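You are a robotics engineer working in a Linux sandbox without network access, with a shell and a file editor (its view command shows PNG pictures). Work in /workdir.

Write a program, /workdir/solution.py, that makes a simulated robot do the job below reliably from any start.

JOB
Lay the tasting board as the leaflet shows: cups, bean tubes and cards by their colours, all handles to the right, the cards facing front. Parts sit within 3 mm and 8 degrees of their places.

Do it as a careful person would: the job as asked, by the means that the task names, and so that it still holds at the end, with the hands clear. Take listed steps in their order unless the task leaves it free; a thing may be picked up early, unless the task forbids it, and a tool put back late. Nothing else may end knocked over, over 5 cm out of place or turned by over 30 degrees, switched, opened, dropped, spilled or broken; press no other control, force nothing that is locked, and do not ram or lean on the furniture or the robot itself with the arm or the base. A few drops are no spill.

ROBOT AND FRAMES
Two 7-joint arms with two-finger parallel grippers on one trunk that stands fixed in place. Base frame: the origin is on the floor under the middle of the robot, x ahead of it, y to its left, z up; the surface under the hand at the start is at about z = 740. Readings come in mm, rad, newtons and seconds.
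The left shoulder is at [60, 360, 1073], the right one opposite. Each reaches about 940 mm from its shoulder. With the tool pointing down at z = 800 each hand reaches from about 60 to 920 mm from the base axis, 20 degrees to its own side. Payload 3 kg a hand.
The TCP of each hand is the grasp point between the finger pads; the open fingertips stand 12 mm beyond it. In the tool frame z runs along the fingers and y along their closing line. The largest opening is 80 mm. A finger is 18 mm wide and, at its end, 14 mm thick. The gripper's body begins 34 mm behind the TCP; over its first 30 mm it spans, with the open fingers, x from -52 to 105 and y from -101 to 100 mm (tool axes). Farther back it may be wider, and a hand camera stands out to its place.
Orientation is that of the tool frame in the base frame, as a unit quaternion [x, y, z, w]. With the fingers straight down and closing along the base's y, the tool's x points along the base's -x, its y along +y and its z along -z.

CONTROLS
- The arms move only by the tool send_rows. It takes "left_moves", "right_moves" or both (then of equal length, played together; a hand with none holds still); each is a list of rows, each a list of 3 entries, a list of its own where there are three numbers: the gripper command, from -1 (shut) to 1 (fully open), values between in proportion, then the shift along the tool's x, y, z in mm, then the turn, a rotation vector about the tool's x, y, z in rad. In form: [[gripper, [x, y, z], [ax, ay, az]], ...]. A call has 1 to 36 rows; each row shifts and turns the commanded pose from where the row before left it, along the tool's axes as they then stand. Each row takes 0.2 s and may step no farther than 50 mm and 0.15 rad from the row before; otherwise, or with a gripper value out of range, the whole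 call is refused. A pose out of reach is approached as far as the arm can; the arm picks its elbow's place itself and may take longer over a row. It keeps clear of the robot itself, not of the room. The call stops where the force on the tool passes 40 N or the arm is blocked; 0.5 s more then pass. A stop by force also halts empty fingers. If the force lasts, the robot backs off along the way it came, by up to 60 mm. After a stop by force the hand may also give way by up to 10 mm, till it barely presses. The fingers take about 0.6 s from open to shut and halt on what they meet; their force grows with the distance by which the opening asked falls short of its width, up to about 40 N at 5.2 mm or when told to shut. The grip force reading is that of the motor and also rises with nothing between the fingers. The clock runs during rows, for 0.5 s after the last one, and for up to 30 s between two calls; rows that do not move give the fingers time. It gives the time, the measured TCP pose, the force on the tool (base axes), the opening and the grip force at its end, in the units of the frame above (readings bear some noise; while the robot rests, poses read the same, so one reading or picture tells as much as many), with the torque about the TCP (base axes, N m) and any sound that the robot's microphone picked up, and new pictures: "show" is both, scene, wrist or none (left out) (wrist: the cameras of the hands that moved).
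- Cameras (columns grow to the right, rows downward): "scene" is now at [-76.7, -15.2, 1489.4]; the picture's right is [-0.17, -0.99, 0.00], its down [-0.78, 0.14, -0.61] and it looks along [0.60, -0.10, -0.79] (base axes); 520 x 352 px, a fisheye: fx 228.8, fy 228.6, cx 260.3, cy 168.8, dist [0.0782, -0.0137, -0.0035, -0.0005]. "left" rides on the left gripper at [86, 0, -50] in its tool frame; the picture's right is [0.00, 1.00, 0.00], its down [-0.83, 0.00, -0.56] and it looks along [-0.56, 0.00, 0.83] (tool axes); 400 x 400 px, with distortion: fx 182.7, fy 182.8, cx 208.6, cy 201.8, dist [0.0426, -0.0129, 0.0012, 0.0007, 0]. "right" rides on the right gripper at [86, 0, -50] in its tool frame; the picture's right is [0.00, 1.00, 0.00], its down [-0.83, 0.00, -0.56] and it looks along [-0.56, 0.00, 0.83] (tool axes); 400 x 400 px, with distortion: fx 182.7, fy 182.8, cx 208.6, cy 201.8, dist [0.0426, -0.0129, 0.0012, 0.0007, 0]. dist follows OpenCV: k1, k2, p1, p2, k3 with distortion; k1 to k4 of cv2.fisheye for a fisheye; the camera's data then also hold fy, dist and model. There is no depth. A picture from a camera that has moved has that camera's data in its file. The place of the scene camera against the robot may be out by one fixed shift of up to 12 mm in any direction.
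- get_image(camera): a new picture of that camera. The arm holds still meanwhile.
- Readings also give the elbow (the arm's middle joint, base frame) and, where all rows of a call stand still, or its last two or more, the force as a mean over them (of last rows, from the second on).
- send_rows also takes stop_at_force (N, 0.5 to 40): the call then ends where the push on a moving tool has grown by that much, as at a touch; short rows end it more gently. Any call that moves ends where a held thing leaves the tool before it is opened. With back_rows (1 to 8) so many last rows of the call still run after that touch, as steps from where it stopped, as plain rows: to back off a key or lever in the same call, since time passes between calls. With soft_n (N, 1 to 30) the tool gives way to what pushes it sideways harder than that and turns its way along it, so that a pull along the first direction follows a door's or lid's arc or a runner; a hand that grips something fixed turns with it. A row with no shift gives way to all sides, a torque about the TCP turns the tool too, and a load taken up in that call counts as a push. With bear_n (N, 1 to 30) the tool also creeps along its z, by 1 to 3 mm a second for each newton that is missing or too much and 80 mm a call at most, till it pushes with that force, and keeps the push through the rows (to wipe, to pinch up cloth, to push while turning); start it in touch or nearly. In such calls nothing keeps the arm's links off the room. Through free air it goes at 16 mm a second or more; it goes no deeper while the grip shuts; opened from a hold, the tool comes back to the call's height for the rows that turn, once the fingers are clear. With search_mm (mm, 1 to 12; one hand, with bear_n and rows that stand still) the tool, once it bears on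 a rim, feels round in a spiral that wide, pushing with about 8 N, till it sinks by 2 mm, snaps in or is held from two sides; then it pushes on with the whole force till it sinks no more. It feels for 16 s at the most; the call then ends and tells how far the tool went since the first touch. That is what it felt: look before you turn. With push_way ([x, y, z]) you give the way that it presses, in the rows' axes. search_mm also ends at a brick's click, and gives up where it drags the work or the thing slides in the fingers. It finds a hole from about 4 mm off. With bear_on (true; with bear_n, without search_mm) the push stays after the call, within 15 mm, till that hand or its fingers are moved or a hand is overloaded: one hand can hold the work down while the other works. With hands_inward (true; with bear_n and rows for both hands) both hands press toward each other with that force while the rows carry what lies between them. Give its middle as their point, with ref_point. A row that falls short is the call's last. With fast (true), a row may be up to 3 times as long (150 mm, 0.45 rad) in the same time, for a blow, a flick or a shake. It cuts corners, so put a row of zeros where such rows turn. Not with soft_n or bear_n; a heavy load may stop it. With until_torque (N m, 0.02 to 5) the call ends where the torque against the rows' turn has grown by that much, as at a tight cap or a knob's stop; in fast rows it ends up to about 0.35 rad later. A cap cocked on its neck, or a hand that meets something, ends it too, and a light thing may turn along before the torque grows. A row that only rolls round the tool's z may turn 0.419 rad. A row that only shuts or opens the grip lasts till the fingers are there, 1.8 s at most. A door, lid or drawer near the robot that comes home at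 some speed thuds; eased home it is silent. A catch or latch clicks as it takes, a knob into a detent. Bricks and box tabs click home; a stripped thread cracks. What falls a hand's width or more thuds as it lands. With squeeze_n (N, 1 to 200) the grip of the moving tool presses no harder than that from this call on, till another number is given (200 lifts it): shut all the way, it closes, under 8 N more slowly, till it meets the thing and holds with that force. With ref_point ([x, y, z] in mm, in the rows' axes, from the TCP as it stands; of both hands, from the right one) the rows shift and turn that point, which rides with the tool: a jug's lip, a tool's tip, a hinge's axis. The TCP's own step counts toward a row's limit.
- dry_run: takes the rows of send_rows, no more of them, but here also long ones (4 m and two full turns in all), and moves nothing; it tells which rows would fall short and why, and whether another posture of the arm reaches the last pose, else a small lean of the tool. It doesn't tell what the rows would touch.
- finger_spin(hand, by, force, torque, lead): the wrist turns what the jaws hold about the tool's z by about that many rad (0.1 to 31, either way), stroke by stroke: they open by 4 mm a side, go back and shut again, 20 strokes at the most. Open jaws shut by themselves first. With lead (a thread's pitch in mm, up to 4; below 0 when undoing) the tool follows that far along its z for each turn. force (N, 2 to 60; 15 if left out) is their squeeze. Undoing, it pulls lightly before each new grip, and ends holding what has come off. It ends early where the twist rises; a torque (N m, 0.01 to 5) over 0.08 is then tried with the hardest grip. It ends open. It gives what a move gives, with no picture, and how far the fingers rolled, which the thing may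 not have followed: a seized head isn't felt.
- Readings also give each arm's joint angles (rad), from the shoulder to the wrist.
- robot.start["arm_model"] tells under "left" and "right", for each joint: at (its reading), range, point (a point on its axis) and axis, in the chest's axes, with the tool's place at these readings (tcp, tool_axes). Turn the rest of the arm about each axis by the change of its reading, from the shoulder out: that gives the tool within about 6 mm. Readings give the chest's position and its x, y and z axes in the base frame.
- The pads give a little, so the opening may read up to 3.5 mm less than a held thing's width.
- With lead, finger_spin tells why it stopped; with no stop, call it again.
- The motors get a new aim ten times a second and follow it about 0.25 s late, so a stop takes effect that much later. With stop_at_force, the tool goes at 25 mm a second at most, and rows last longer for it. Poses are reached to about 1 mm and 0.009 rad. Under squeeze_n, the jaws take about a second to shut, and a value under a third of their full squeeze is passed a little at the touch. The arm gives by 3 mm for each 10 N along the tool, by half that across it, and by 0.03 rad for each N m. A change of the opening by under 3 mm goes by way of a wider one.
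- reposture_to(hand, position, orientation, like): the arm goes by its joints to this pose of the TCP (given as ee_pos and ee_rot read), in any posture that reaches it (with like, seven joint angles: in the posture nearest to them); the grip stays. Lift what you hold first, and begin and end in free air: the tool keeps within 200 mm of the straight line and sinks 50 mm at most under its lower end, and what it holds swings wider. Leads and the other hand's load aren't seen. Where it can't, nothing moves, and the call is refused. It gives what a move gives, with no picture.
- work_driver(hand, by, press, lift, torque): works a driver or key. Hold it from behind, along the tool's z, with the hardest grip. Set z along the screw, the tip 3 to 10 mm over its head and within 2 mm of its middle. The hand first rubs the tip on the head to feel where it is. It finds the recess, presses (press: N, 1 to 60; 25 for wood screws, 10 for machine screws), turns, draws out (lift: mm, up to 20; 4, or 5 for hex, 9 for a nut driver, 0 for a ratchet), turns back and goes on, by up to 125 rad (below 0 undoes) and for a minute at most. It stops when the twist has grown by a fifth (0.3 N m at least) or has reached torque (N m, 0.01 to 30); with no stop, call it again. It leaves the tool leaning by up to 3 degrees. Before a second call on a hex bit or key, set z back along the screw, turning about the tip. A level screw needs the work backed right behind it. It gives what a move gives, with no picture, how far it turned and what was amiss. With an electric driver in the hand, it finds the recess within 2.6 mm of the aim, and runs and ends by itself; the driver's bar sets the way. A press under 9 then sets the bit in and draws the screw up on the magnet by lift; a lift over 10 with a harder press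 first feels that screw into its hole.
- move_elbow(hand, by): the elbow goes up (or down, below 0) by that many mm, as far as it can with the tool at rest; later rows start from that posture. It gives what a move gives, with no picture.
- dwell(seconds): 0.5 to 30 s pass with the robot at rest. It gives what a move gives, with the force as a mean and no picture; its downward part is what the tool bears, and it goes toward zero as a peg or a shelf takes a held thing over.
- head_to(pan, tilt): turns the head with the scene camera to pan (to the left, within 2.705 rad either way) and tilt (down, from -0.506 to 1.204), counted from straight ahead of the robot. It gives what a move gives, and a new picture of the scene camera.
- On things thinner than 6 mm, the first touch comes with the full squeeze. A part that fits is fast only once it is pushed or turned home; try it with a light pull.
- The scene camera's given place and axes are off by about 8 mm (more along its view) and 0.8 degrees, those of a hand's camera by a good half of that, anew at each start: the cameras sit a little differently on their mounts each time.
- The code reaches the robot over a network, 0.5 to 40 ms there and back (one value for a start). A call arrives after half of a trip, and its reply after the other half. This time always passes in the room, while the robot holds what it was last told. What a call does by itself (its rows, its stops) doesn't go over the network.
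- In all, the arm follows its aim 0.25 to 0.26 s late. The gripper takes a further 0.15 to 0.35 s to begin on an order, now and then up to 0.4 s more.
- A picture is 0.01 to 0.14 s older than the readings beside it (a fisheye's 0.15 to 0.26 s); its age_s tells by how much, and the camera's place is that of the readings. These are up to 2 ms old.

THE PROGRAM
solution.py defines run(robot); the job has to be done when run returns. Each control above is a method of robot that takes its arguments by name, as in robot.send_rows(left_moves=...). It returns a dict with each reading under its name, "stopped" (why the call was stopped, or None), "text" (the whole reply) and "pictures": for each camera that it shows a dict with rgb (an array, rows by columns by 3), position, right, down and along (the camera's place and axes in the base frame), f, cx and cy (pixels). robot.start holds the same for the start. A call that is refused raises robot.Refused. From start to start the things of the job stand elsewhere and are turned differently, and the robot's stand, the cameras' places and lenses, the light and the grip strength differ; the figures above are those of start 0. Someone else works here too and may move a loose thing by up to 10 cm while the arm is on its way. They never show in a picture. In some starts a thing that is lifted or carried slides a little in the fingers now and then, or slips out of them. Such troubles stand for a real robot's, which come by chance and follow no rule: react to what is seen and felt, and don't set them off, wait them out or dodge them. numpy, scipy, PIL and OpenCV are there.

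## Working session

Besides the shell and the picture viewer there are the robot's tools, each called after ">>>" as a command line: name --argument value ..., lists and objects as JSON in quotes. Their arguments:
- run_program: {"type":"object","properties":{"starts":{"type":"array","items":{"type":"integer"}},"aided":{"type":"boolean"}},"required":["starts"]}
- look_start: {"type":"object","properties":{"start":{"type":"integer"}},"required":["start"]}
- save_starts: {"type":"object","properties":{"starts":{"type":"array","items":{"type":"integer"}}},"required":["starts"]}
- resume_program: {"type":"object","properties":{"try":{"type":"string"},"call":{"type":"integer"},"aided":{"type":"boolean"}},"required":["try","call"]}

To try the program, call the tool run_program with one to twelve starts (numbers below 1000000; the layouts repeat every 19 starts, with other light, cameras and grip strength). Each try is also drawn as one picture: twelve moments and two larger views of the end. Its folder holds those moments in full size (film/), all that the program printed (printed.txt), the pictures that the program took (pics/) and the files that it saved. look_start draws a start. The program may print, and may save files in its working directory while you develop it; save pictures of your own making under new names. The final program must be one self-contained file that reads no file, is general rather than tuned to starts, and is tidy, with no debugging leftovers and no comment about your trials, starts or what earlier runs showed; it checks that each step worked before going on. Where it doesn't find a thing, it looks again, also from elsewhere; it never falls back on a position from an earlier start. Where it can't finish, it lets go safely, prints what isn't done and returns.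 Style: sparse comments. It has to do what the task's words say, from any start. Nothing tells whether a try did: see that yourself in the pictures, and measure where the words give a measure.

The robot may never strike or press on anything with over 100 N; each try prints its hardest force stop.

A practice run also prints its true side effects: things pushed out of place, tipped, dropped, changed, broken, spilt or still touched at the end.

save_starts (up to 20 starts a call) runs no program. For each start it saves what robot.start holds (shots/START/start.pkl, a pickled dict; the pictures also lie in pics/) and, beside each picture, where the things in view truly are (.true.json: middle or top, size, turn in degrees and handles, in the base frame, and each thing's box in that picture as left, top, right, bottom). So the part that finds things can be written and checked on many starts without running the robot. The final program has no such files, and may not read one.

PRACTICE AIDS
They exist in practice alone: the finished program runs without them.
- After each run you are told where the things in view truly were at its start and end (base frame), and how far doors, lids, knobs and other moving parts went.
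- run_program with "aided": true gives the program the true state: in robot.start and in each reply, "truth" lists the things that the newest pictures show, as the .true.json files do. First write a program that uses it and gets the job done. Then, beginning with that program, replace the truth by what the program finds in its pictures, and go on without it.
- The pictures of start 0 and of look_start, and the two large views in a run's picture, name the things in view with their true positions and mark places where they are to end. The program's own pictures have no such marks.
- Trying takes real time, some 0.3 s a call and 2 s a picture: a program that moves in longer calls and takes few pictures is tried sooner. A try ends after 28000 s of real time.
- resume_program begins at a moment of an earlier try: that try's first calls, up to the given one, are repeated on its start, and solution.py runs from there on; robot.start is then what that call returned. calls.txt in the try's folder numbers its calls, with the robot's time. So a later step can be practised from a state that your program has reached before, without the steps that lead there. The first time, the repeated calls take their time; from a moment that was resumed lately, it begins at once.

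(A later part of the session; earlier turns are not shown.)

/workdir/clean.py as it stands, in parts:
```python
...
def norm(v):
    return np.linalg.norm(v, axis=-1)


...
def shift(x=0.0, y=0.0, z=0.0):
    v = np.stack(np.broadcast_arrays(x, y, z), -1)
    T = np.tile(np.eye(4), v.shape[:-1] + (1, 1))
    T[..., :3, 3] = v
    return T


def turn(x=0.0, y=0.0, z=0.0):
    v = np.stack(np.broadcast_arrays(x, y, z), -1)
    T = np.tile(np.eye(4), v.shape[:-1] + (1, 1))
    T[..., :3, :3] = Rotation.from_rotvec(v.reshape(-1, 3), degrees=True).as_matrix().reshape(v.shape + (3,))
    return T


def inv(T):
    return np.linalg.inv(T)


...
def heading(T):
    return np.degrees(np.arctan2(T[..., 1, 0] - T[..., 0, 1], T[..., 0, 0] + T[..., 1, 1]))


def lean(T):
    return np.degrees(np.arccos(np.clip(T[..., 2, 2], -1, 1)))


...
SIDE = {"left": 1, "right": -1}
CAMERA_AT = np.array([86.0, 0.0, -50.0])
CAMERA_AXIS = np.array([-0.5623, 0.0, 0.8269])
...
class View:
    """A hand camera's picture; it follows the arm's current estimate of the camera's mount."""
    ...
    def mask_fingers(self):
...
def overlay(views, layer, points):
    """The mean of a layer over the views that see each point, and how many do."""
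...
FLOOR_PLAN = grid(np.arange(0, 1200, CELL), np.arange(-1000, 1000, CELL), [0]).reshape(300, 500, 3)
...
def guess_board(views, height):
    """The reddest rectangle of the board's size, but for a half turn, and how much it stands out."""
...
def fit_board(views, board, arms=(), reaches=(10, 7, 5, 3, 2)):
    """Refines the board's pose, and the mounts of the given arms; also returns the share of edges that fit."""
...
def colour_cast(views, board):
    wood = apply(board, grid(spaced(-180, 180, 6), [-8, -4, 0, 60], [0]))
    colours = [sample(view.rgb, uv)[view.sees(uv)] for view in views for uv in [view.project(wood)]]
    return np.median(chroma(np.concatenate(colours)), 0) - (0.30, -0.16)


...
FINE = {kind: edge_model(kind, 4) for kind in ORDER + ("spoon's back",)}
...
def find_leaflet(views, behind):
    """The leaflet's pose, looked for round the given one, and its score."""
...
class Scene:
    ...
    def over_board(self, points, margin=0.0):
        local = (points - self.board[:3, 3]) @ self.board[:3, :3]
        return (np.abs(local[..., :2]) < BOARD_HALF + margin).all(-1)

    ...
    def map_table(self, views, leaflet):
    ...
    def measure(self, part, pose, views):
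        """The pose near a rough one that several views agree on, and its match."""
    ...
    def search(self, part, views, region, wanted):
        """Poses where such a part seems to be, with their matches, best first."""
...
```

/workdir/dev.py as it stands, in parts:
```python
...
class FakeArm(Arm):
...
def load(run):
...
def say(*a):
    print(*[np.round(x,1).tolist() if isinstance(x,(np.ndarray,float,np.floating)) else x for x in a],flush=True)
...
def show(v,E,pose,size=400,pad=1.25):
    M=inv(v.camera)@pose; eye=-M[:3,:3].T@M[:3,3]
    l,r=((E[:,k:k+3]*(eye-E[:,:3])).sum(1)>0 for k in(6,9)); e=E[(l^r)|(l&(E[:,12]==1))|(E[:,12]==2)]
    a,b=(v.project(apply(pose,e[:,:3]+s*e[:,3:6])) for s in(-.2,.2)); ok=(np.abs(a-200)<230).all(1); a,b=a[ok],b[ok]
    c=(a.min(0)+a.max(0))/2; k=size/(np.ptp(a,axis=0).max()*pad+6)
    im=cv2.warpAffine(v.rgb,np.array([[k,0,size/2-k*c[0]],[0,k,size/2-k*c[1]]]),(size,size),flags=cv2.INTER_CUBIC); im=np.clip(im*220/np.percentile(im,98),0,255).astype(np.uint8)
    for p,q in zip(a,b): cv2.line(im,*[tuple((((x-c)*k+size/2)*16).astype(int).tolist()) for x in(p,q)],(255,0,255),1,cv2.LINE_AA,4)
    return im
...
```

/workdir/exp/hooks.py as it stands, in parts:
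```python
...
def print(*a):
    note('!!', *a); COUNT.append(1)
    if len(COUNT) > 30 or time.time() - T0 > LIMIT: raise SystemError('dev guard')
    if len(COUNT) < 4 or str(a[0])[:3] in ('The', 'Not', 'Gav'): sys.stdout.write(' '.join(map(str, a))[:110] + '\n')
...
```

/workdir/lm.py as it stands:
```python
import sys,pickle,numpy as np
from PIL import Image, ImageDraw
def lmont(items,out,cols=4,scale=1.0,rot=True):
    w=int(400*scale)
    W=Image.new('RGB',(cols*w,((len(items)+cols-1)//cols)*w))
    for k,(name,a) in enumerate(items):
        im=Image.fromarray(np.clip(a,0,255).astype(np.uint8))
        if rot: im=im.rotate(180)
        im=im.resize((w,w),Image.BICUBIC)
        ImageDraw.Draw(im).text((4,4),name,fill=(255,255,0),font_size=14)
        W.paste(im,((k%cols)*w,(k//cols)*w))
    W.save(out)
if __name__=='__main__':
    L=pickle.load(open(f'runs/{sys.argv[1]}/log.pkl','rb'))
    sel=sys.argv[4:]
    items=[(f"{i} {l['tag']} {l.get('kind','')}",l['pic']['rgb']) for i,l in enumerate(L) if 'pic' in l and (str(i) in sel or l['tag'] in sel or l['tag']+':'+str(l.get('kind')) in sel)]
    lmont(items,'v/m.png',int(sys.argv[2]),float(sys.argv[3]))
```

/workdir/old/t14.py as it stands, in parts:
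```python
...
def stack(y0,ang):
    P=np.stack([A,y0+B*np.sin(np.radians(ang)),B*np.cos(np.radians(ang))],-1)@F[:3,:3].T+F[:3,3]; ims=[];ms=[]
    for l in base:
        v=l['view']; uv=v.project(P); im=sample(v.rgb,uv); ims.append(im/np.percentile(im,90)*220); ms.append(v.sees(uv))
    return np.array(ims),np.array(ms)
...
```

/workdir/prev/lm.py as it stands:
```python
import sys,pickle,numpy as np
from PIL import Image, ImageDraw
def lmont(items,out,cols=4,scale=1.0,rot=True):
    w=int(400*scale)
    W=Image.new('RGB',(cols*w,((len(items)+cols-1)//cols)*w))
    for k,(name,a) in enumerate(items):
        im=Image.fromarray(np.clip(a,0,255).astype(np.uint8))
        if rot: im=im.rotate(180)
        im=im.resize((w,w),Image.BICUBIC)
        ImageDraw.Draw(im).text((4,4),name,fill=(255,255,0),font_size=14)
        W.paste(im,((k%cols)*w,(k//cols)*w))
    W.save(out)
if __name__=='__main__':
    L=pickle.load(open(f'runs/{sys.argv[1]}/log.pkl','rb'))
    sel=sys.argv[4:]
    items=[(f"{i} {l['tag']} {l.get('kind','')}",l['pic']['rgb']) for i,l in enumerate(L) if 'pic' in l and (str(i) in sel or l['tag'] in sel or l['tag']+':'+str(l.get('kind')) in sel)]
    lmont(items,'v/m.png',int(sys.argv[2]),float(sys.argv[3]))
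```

View /workdir/v/m.png

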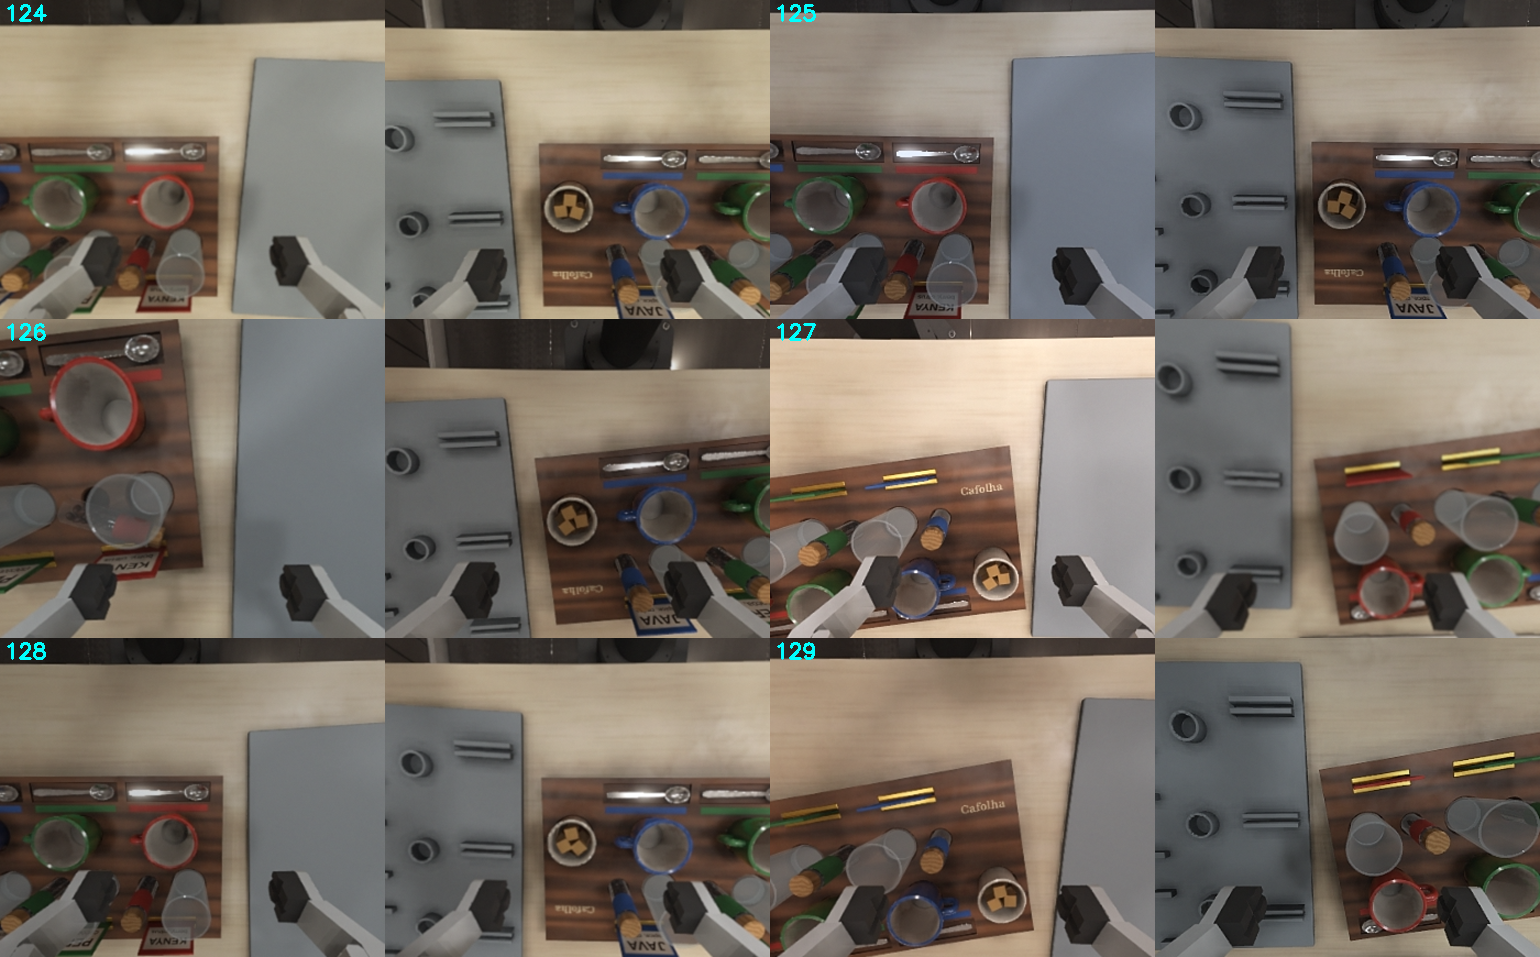

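```bash
cd /workdir && awk '{printf "%s:%s ", $1, substr($4,1,3)} NR%40==0{print ""}' runs/049_start126/calls.txt | sed -n 5,10p; ls runs/049_start126/pics | sed -n 100,140p | tr '\n' ' '; cat runs/049_start126/pics/$(ls runs/049_start126/pics | grep json | sed -n 60p)
```

```text
161:sen 162:sen 163:sen 164:sen 165:sen 166:sen 167:sen 168:get 169:dry 170:sen 171:get 172:sen 173:sen 174:sen 175:get 176:sen 177:sen 178:sen 179:get 180:sen 181:sen 182:sen 183:sen 184:sen 185:sen 186:sen 187:sen 188:sen 189:get 190:dry 191:sen 192:get 193:sen 194:sen 195:sen 196:sen 197:sen 198:get 199:sen 200:sen 
201:sen 202:sen 203:sen 204:sen 205:sen 206:mov 207:sen 208:sen 209:sen 210:sen 211:sen 212:get 213:sen 214:get 215:sen 216:get 217:sen 218:get 219:sen 220:get 221:sen 222:get 223:sen 224:get 225:sen 226:get 227:sen 228:get 229:sen 230:get 231:sen 232:get 233:sen 234:get 235:sen 236:get 237:sen 238:get 239:sen 240:get 
241:sen 242:get 243:sen 244:get 245:sen 246:get 247:sen 248:get 249:sen 250:get 251:sen 252:get 253:sen 254:get 255:sen 256:get 257:sen 258:sen 259:sen 260:sen 261:sen 262:get 263:sen 264:get 265:sen 266:get 267:sen 268:get 269:sen 270:get 271:sen 272:get 273:sen 274:get 275:sen 276:get 277:sen 278:get 279:sen 280:get 
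281:sen 282:get 283:sen 284:get 285:sen 286:get 287:sen 288:sen 289:sen 290:mov 291:sen 292:sen 293:get 294:sen 295:get 296:sen 297:get 298:sen 299:get 300:sen 301:get 302:sen 303:get 304:sen 305:get 306:sen 307:get 308:sen 309:get 310:sen 311:get 312:sen 313:get 314:sen 315:get 316:sen 317:get 318:sen 319:sen 320:sen 
321:mov 322:sen 323:mov 324:sen 325:get 326:sen 327:get 328:sen 329:get 330:sen 331:get 332:sen 333:get 334:sen 335:get 336:sen 337:get 338:sen 339:get 340:sen 341:get 342:sen 343:get 344:sen 345:get 346:sen 347:get 348:sen 349:get 350:dry 351:sen 352:sen 353:get 354:sen 355:sen 356:sen 357:get 358:sen 359:sen 360:sen 
361:get 362:sen 363:sen 364:sen 365:sen 366:sen 367:sen 368:sen 369:sen 370:sen 371:sen 372:sen 373:get 374:dry 375:sen 376:get 377:sen 378:sen 379:sen 380:sen 381:sen 382:get 383:sen 384:sen 385:sen 386:get 387:sen 388:sen 389:sen 390:sen 391:sen 392:sen 393:sen 394:sen 395:sen 396:sen 397:sen 398:get 399:sen 400:sen 
1044_right.png 1046_right.json 1046_right.png 1048_right.json 1048_right.png 104_right.json 104_right.png 1050_right.json 1050_right.png 1052_right.json 1052_right.png 1054_right.json 1054_right.png 1056_right.json 1056_right.png 1058_right.json 1058_right.png 1060_right.json 1060_right.png 1062_right.json 1062_right.png 1064_right.json 1064_right.png 1066_right.json 1066_right.png 1069_right.json 1069_right.png 1075_left.json 1075_left.png 1077_left.json 1077_left.png 1079_left.json 1079_left.png 107_right.json 107_right.png 1081_left.json 1081_left.png 1083_left.json 1083_left.png 1085_left.json 1085_left.png {"position": [515.8, -530.8, 985.3], "right": [0.4198, 0.9076, 0.0012], "down": [0.8875, -0.4107, 0.209], "along": [0.1901, -0.0866, -0.9779], "f": 182.7, "cx": 208.6, "cy": 201.8, "fy": 182.8, "dist": [0.0426, -0.0129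, 0.0012, 0.0007, 0], "model": "radial", "age_s": 0.111}
```

```bash
cd /workdir && python - <<'E'
import cv2,glob,numpy as np
F=[glob.glob(f'runs/049_start126/pics/{n}_*.png')[0] for n in (198,212,214,216,218,220,222,224)]
ims=[cv2.imread(f) for f in F]
cv2.imwrite('v/m.png',np.vstack([np.hstack(ims[:4]),np.hstack(ims[4:])]))
E
for s in 124 125 127 128 129; do rm -rf runs/049_start$s/pics; done; cat exp/drop.py; cat t_p2.py | head -30
```

```text
# drops the load now and then
RNG=[]; DROPS=[]; CHANCE=dict(card=.16,tube=.16,glass=.12,dish=.2,cup=.16,spoon=.3)
_travel=Job.travel
def travel(self,arm,goal):
    if not RNG: RNG.append(np.random.default_rng(int(abs(arm.pose()[:3,3].sum())*1000)))
    rng=RNG[0]
    if arm.load is None or len(DROPS)>=3 or str(arm.load) in DROPS[-1:] or rng.random()>CHANCE[arm.load.kind]: return _travel(self,arm,goal)
    self.make_room(arm); arm.raise_elbow(); rows=sum(self.planner.route(arm,goal),[]); k=int(rng.integers(0,len(rows)))
    rows=rows[:k+1]; arm.run(rows); DROPS.append(str(arm.load))
    note('!!DROP',str(arm.load),len(LOG),(arm.pose()@arm.held)[:3,3])
    arm.opening=min(arm.width()+8,80); arm.follow([arm.aim]*5); arm.set_fingers(0); raise Trouble('dropped')
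Job.travel=travel
_wrap(Job,'review',lambda r,s,self,c: note('REVIEWED',[(t['name'],t['centre'],t['yaw'],t['tilt']) for t in LOG[-1]['truth'] or [] if norm(np.array(t['centre'])-c)<130 and t['tilt']>8]))
_wrap(Job,'topple',lambda r,s,self,part,plan: note('TOPPLED',[(t['centre'],t['yaw'],t['tilt']) for t in LOG[-1]['truth'] if 'spoon' in t['name']]))
import re
src=open('t_p.py').read()
src=src.replace("if p is None: out.append('NONE'); break","""if p is None:
            out.append('NONE')
            oth=sc.obstacles(without=part)
            for g in pl.grasps[kind]:
                tool=part.pose@g.tool
                if not np.isfinite(awkwardness(tool)): continue
                body,fing=np.min([clearance(shift(z=up)@tool,oth,g.width) for up in (0,25)],0)
                skin=apply(tool,HAND_SKIN); tips=apply(tool,finger_skin(g.width+8))
                say('   ',g.contact,180-lean(tool),'body',body,'fing',fing,'head',pl.headroom(skin).min(),pl.headroom(tips).min(),'crowd',pl.crowding(part,part.pose,g,oth)[0],[pl.effort(a,tool[None])[0].round(1).item() for a in pl.arms])
            say('local',(inv(sc.board)@part.pose)[:3,3],heading(inv(sc.board)@part.pose@TURNED_OVER))
            break""")
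exec(src)Traceback (most recent call last):
  File "<stdin>", line 2, in <module>
IndexError: list index out of range
```

```bash
cd /workdir && ls runs/049_start126/pics | grep png | sort -n | sed -n 50,85p | tr '\n' ' '; cat t_p.py; python - <<'E'
import cv2,glob,numpy as np
A=sorted(glob.glob('runs/049_start126/pics/*.png'),key=lambda f:int(f.split('/')[-1].split('_')[0]))
F=[f for f in A if 190<=int(f.split('/')[-1].split('_')[0])][:8]; print(F)
ims=[cv2.imread(f) for f in F]
cv2.imwrite('v/m.png',np.vstack([np.hstack(ims[:4]),np.hstack(ims[4:])]))
E
```

```text
174_right.png 179_right.png 184_right.png 197_right.png 200_right.png 205_right.png 209_right.png 220_right.png 223_right.png 230_right.png 245_left.png 247_left.png 249_left.png 252_left.png 254_left.png 256_left.png 258_left.png 260_left.png 262_left.png 264_left.png 266_left.png 268_left.png 271_left.png 273_left.png 275_left.png 277_left.png 279_left.png 281_left.png 283_left.png 285_left.png 287_left.png 289_left.png 291_left.png 298_right.png 300_right.png 302_right.png # offline planner test: t_p.py run kind n  -> random fallen poses, follows the chain of plans
from dev import *
run,kind,n=sys.argv[1],sys.argv[2],int(sys.argv[3]); rng=np.random.default_rng(int(sys.argv[4]) if len(sys.argv)>4 else 0)
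L,arms,sc=hload(run); l=[l for l in L if l['tag']=='take'][0]; sc.board=l['board']
for p,(k,c,T) in zip(sc.parts,l['parts']): p.pose=T
for k in ORDER[:ORDER.index(kind)]:
    for p,c in zip([p for p in sc.parts if p.kind==k],['blue'] if k=='dish' else COLUMNS): sc.vacate(k,p.pose); p.pose=sc.seat(k,c)
pl=Planner(sc,list(arms.values())); group=[p for p in sc.parts if p.kind==kind]; origins=[p.pose for p in group]; H=list(sc.holders)
ATT=FALLEN[kind] if len(sys.argv)<6 else ON_OTHER_EDGES+[np.eye(4)]
for it in range(n):
    j=rng.integers(len(group)); sc.holders=list(H); cols=['blue'] if kind=='dish' else list(COLUMNS)
    for i,(p,c) in enumerate(zip(group,cols)):
        p.pose=sc.seat(kind,c) if i<j else origins[i]
        if i<=j: sc.vacate(kind,origins[i])
    part=group[j]; seat=sc.seat(kind,cols[j]); others=cKDTree(sc.obstacles(without=part))
    while True:
        xy=origins[j][:2,3]+(seat-origins[j])[:2,3]*rng.random()+rng.normal(0,35,2); c=np.r_[xy,0]
        T=shift(*xy)@turn(z=rng.random()*360)@ATT[rng.integers(len(ATT))]
        pts=apply(T,SURFACE[kind]); g=pts[:,2]-sc.table-pl.headroom(pts); T=shift(z=sc.table+g.max())@T
        if g.min()==g.max() and sc.inside[cells(c)]>25 and others.query(apply(T,SURFACE[kind]))[0].min()>3: break
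    if len(sys.argv)>5 and it%3==0: T=seat@turn(z=180*(it%2))@ON_OTHER_EDGES[2]
    if len(sys.argv)>5 and it%3==1:
        k=rng.choice([0,0,2,1,3]); T=sc.board@turn(z=90*k)@shift(rng.uniform(-.8,.8)*BOARD_HALF[k%2],BOARD_HALF[1-k%2]+16,-8)@turn(x=-29)@turn(z=90*rng.integers(4))@turn(x=rng.choice([-90,90]))@inv(middle('card'))
    part.pose=T; out=[f'L{lean(T):.0f}']; t=time.time()
    for step in range(6):
        p=pl.plan(part,seat,True)
        if p is None:
            g=pl.open_ground(part)
            if g is not None: out.append(f'slide{gap(g,part.pose):.0f}'); part.pose=g; continue
            sc.holders=[]; b=pl.blockers(part); out.append('dig'+str([str(o) for o in b])); keep=[o.pose for o in b]; ok=True
            for o in b+[part]:
                a=pl.aside(o)
                if a is None: ok=False; out.append('no:'+str(o)); break
                o.pose=a.rest
            for o,T_ in zip(b,keep): o.pose=T_
            if not ok: out.append('NONE'); break
            continue
        done=gap(p.rest,seat)<1 and lean(p.rest)<10
        out.append(f"{p.arm.name[0]}{p.cost:.0f}:{180-lean(part.pose@p.grasp.tool):.0f}>{180-lean(p.goal@p.grasp.tool):.0f}"+('' if done else f" lean{lean(p.rest):.0f}@{p.rest[:2,3].round().astype(int).tolist()}"))
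        part.pose=p.rest
        if done: break
    print(j,T[:3,3].round().astype(int).tolist(),*out,f'{time.time()-t:.0f}s',flush=True)
import resource; print('rss',resource.getrusage(resource.RUSAGE_SELF).ru_maxrss//1024)
['runs/049_start126/pics/197_right.png', 'runs/049_start126/pics/200_right.png', 'runs/049_start126/pics/205_right.png', 'runs/049_start126/pics/209_right.png', 'runs/049_start126/pics/220_right.png', 'runs/049_start126/pics/223_right.png', 'runs/049_start126/pics/230_right.png', 'runs/049_start126/pics/245_left.png']
```

```bash
cd /workdir && python - <<'E'
import cv2,glob,numpy as np
A=sorted(glob.glob('runs/049_start126/pics/*.png'),key=lambda f:int(f.split('/')[-1].split('_')[0]))
F=[f for f in A if 230<=int(f.split('/')[-1].split('_')[0])][:8]; print(F)
ims=[cv2.imread(f) for f in F]
cv2.imwrite('v/m.png',np.vstack([np.hstack(ims[:4]),np.hstack(ims[4:])]))
E
cat dev.py
```

```text
['runs/049_start126/pics/230_right.png', 'runs/049_start126/pics/245_left.png', 'runs/049_start126/pics/247_left.png', 'runs/049_start126/pics/249_left.png', 'runs/049_start126/pics/252_left.png', 'runs/049_start126/pics/254_left.png', 'runs/049_start126/pics/256_left.png', 'runs/049_start126/pics/258_left.png']
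import pickle,time,sys,glob
import numpy as np
from lm import lmont
import clean as S
from clean import *
class FakeArm(Arm):
    def __init__(s,name):
        s.name=name; s.side=1 if name=='left' else -1; s.mount=np.eye(4); s.l=None; s.white=0; s.shoulder=np.array([60,360.*s.side,1073.]); s.home=tool_pose((340,400*s.side,1330)); s.aim=s.home; s.opening=80
    def pose(s): return s.l['tool']
    def width(s): return s.l['width']
    def can_reach(s,*t): return True
def truth_parts(truth):
    out=[]
    for t in truth or []:
        w=t['name'].split(); kind={'pot':'dish'}.get(w[-1],w[-1])
        if kind not in HEIGHT: continue
        T=shift(*t['centre'])@turn(z=t['yaw'])@shift(-9.5 if kind=='cup' else 0,0,-HEIGHT[kind]/2)
        p=Part(kind,w[0] if w[0] in COLUMNS else None,T); p.tilt=t['tilt']; out.append(p)
    return out
def load(run):
    L=pickle.load(open(f'runs/{run}/log.pkl','rb'))
    arms={n:FakeArm(n) for n in('left','right')}
    b=[l for l in L if l['tag']=='board'][0]
    for n in arms: arms[n].mount=b['mounts'][n]
    for l in L:
        if 'pic' in l:
            a=arms[l['hand']]; a.l=l; l['view']=View(l['pic'],a)
    base=[l for l in L if l['tag'] in('cal','survey')]
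    board=b['board']
    if run<'013': board,q=fit_board([l['view'] for l in base],board,list(arms.values()),reaches=(3,2))
    for n,a in arms.items(): a.white=colour_cast([l['view'] for l in L if l['tag']=='cal' and l['hand']==n],board)
    parts=[]
    for l in base:
        for n in truth_parts(l['truth']):
            if not any(o.kind==n.kind and gap(o.pose,n.pose)<5 for o in parts): parts.append(n)
    return L,arms,board,[l['view'] for l in base],parts
def say(*a):
    print(*[np.round(x,1).tolist() if isinstance(x,(np.ndarray,float,np.floating)) else x for x in a],flush=True)
OLD=['009_start0','011_start1','011_start2','011_start5','011_start13']
NEW=['013_start%d'%k for k in (3,4,6,7,8,9,10,12,15,17)]
def show(v,E,pose,size=400,pad=1.25):
    M=inv(v.camera)@pose; eye=-M[:3,:3].T@M[:3,3]
    l,r=((E[:,k:k+3]*(eye-E[:,:3])).sum(1)>0 for k in(6,9)); e=E[(l^r)|(l&(E[:,12]==1))|(E[:,12]==2)]
    a,b=(v.project(apply(pose,e[:,:3]+s*e[:,3:6])) for s in(-.2,.2)); ok=(np.abs(a-200)<230).all(1); a,b=a[ok],b[ok]
    c=(a.min(0)+a.max(0))/2; k=size/(np.ptp(a,axis=0).max()*pad+6)
    im=cv2.warpAffine(v.rgb,np.array([[k,0,size/2-k*c[0]],[0,k,size/2-k*c[1]]]),(size,size),flags=cv2.INTER_CUBIC); im=np.clip(im*220/np.percentile(im,98),0,255).astype(np.uint8)
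    for p,q in zip(a,b): cv2.line(im,*[tuple((((x-c)*k+size/2)*16).astype(int).tolist()) for x in(p,q)],(255,0,255),1,cv2.LINE_AA,4)
    return im
def hload(run):
    L=pickle.load(open(f'runs/{run}/log.pkl','rb'))
    arms={n:FakeArm(n) for n in('left','right')}
    b=[l for l in L if l['tag']=='board'][0]
    for n in arms: arms[n].mount=b['mounts'][n]; arms[n].white=b['white'][n]
    class Lz(dict):
        def __missing__(l,k):
            a=arms[l['hand']]; a.l=l; l['view']=View(l['pic'],a); return l['view']
    L=[Lz(l) for l in L]
    sc=Scene(); sc.board=b['board']
    for l in L:
        if l['tag']=='map': sc.fixtures,sc.inside,sc.bare,sc.open=l['maps']; sc.inside=sc.inside.astype(float); sc.ends=l.get('ends',sc.ends)
    return L,arms,sc
def tr(l,word):
    return [(t['name'],t['centre'],t['yaw'],t['tilt']) for t in l['truth'] or [] if word in t['name']]
def close(path='close.pkl'):
    C=pickle.load(open(path,'rb'))
    class Lz(dict):
        def __missing__(c,k):
            a=FakeArm(c['hand']); a.mount=c['mount']; a.white=c['white']; a.l=c; return View(c['pic'],a)
    return [Lz(c) for c in C]
def spoons():
    for d in pickle.load(open('spoons.pkl','rb')):
        vs=[]
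        for c in d['views']:
            a=FakeArm(c['hand']); a.mount=c['mount']; a.white=c['white']; a.l=c; vs.append(View(c['pic'],a))
        t=d['t']; yield dict(d,views=vs,T=shift(*t[1])@turn(z=t[2])@shift(z=-2.6),down=t[3]>90)
def cards():
    for d in pickle.load(open('cards.pkl','rb')):
        vs=[]
        for c in d['views']:
            a=FakeArm(c['hand']); a.mount=c['mount']; a.white=c['white']; a.l=c; vs.append(View(c['pic'],a))
        sc=Scene(); sc.board=d['board']; yield dict(d,views=vs,sc=sc)
def mkview(c):
    a=FakeArm(c['hand']); a.mount=c['mount']; a.white=c['white']; a.l=c; return View(c['pic'],a)
```

View /workdir/v/m.png

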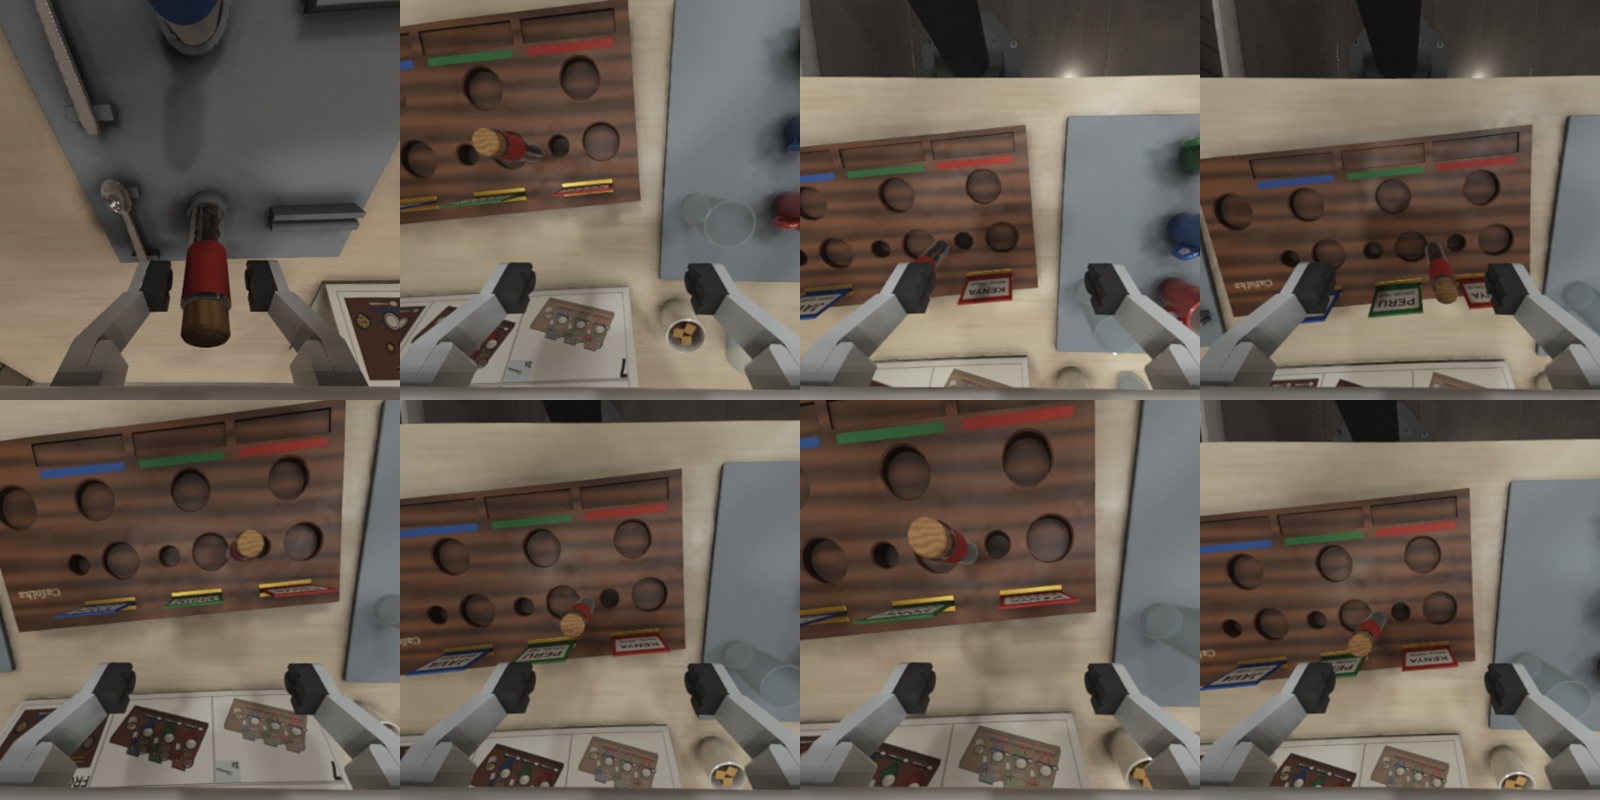

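```bash
cd /workdir && python - <<'E'
import cv2,glob,numpy as np,json
A=sorted(glob.glob('runs/049_start126/pics/*.png'),key=lambda f:int(f.split('/')[-1].split('_')[0]))
out=[]
for f in A:
    n=int(f.split('/')[-1].split('_')[0])
    if n<258 or 'scene' in f: continue
    j=json.load(open(f[:-4]+'.json')); q=np.array([535,100,790.])-j['position']; z=q@j['along']
    if z<60 or np.linalg.norm(q)>420: continue
    u,v=q@j['right']/z*183+208,q@j['down']/z*183+202
    if 30<u<370 and 30<v<350:
        im=cv2.getRectSubPix(cv2.imread(f),(130,130),(u,v)); im=cv2.resize(im,(200,200)); cv2.putText(im,str(n),(2,14),0,.5,(255,255,0),1); out.append(im)
out=out[:40]
cv2.imwrite('v/m.png',np.vstack([np.hstack(out[i:i+8]) for i in range(0,40,8)]))
E
```

```text
(no output)
```

View /workdir/v/m.png

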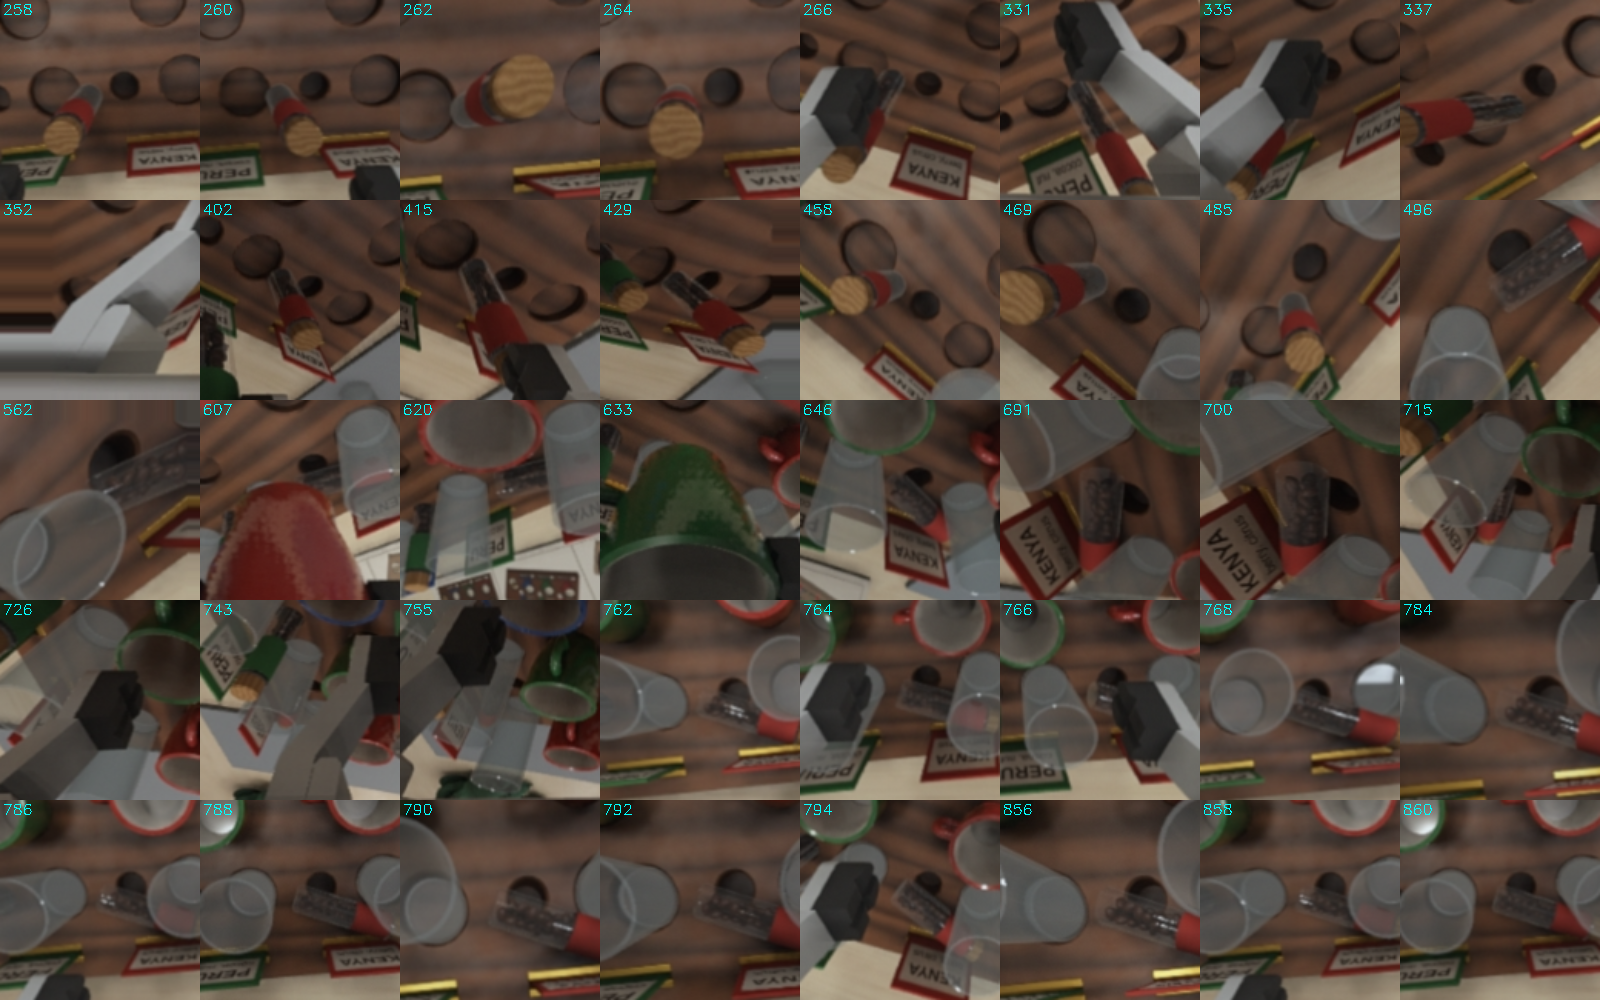

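```bash
cd /workdir && cat > cl.py <<'E'
# loads a clean run's pictures as views
from dev import *
import json
def cload(run):
    arms={n:FakeArm(n) for n in SIDE}
    for a in arms.values(): a.white=None
    A=sorted([f for f in glob.glob(f'runs/{run}/pics/*.png') if 'scene' not in f],key=lambda f:int(f.split('/')[-1].split('_')[0]))
    A={int(f.split('/')[-1].split('_')[0]):f for f in A}; A.pop(0,None)
    C=shift(*CAMERA_AT); C[:3,:3]=np.stack([[0,1,0],np.cross(CAMERA_AXIS,[0,1,0]),CAMERA_AXIS],1)
    def view(n,width=80):
        f=A[n]; j=json.load(open(f[:-4]+'.json')); j['rgb']=cv2.imread(f)[...,::-1].copy(); a=arms[f.split('_')[-1][:-4]]
        G=shift(*j['position']); G[:3,:3]=np.stack([j['right'],j['down'],j['along']],1); a.l=dict(tool=G@inv(C),width=width); return View(j,a)
    N=list(A); vs=[view(n) for n in N[1:11]]
    rough=guess_board(vs,764)[0]
    for h in (180,0):
        for a in arms.values(): a.mount=np.eye(4)
        board,share=fit_board(vs,rough@turn(z=h),list(arms.values()))
        if share>.75: break
    for a in arms.values(): a.white=colour_cast([v for v in vs if v.arm is a],board)
    for v in vs: v.mask_fingers()
    sc=Scene(); sc.board=board
    leaflet,_=find_leaflet(vs,shift(board[0,3]+170,board[1,3],sc.table+7)@turn(z=-90))
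    vs+=[view(n) for n in N[11:37]]; sc.map_table(vs,leaflet)
    return sc,arms,N,view,vs
E
cat > t_126.py <<'E'
from cl import *
sc,arms,N,view,vs=cload('049_start126'); say(sc.board[:3,3],heading(sc.board))
part=[p for p in sc.parts if str(p)=='red tube'][0]; part.last_seen=np.zeros((0,3))
R=[view(n) for n in N if 245<=n<=254]; Cc=[view(n) for n in N if 256<=n<=264]
res=sc.search(part,R,norm(FLOOR_PLAN[...,:2]-(535,90))<190,1)
ims=[]
for T,m in res:
    say(m*100,T[:3,3],lean(T)); T2,m2=sc.measure(part,T,Cc); say('  ',m2*100,T2[:3,3],lean(T2))
    ims.append(np.hstack([show(v,FINE['tube'],T,300) for v in R])); ims.append(np.hstack([show(v,FINE['tube'],T2,300) for v in Cc]))
cv2.imwrite('v/m.png',np.vstack(ims[:4])[...,::-1])
E
OMP_NUM_THREADS=1 python t_126.py
```

```text
[512.6, 5.2, 763.9] -84.5
62.2 [539.3, 86.6, 763.9] 0.0
   73.8 [539.6, 86.5, 763.9] 0.0
```

View /workdir/v/m.png

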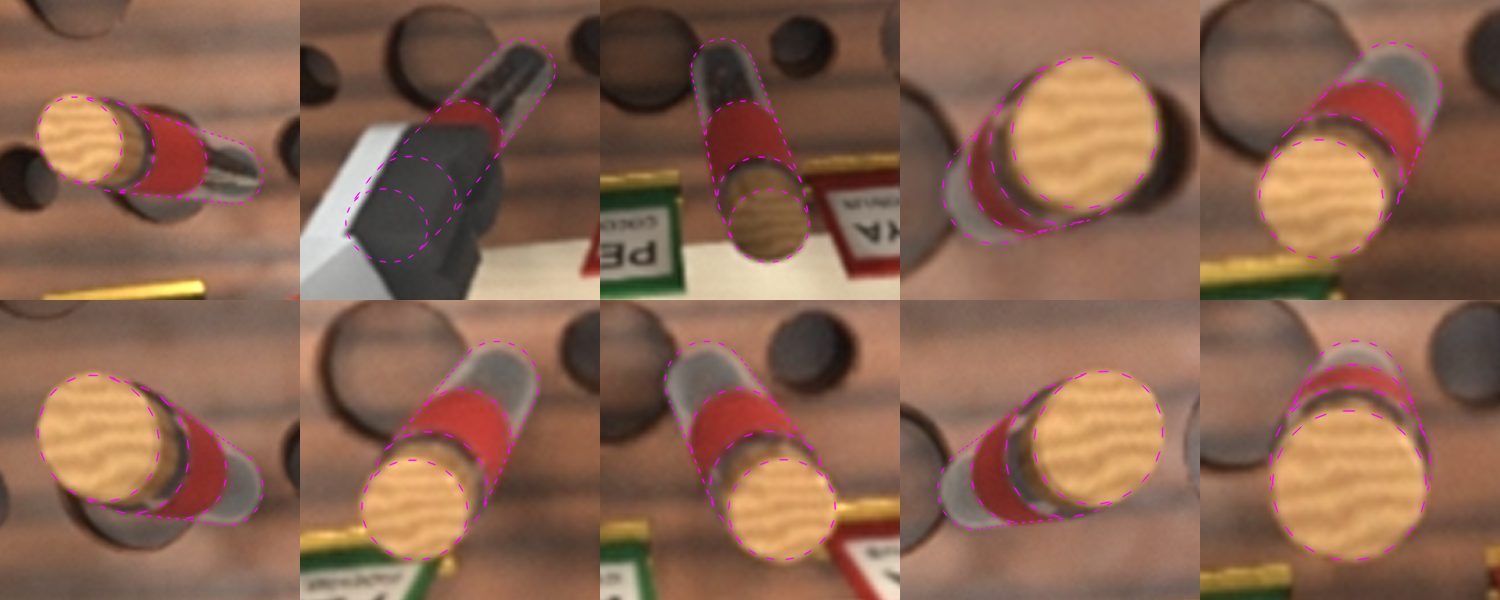

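```bash
cd /workdir && cat > t_126b.py <<'E'
from cl import *
sc,arms,N,view,vs=cload('049_start126')
print([n for n in N if 264<n<402],[n for n in N if 755<n<790])
a=[n for n in N if n>264][:26]; b=[n for n in N if n>264][26:52]; c=[n for n in N if n>=762][:6]
def cov(V):
    cnt=overlay(V,lambda v:np.ones_like(v.free),FLOOR_PLAN+(0,0,sc.table+30))[1]
    im=np.zeros(cnt.shape+(3,),np.uint8); im[sc.open]=np.array([(0,0,255),(0,0,255),(0,128,255),(0,255,255),(0,200,0),(0,120,0)],np.uint8)[np.minimum(cnt,5)][sc.open]
    im[sc.over_board(FLOOR_PLAN)&~sc.over_board(FLOOR_PLAN,-5)]=255
    return cv2.resize(im[50:260,50:450][::-1,::-1],None,fx=1.8,fy=1.8,interpolation=0)
A,B,C=([view(n) for n in k] for k in (a,b,c))
cv2.imwrite('v/m.png',np.vstack([np.hstack([cov(vs),cov(C)]),np.hstack([cov(A),cov(A+C)]),np.hstack([cov(B),cov(B+C)])]))
E
OMP_NUM_THREADS=1 python t_126b.py
```

```text
[266, 268, 271, 273, 275, 277, 279, 281, 283, 285, 287, 289, 291, 298, 300, 302, 304, 306, 308, 310, 313, 315, 317, 319, 321, 323, 331, 333, 335, 337, 339, 341, 343, 345, 347, 350, 352, 354, 356, 364, 366, 368, 371, 373, 375, 377, 379, 381, 383, 385, 387, 389, 394, 398] [762, 764, 766, 768, 775, 777, 784, 786, 788]
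```

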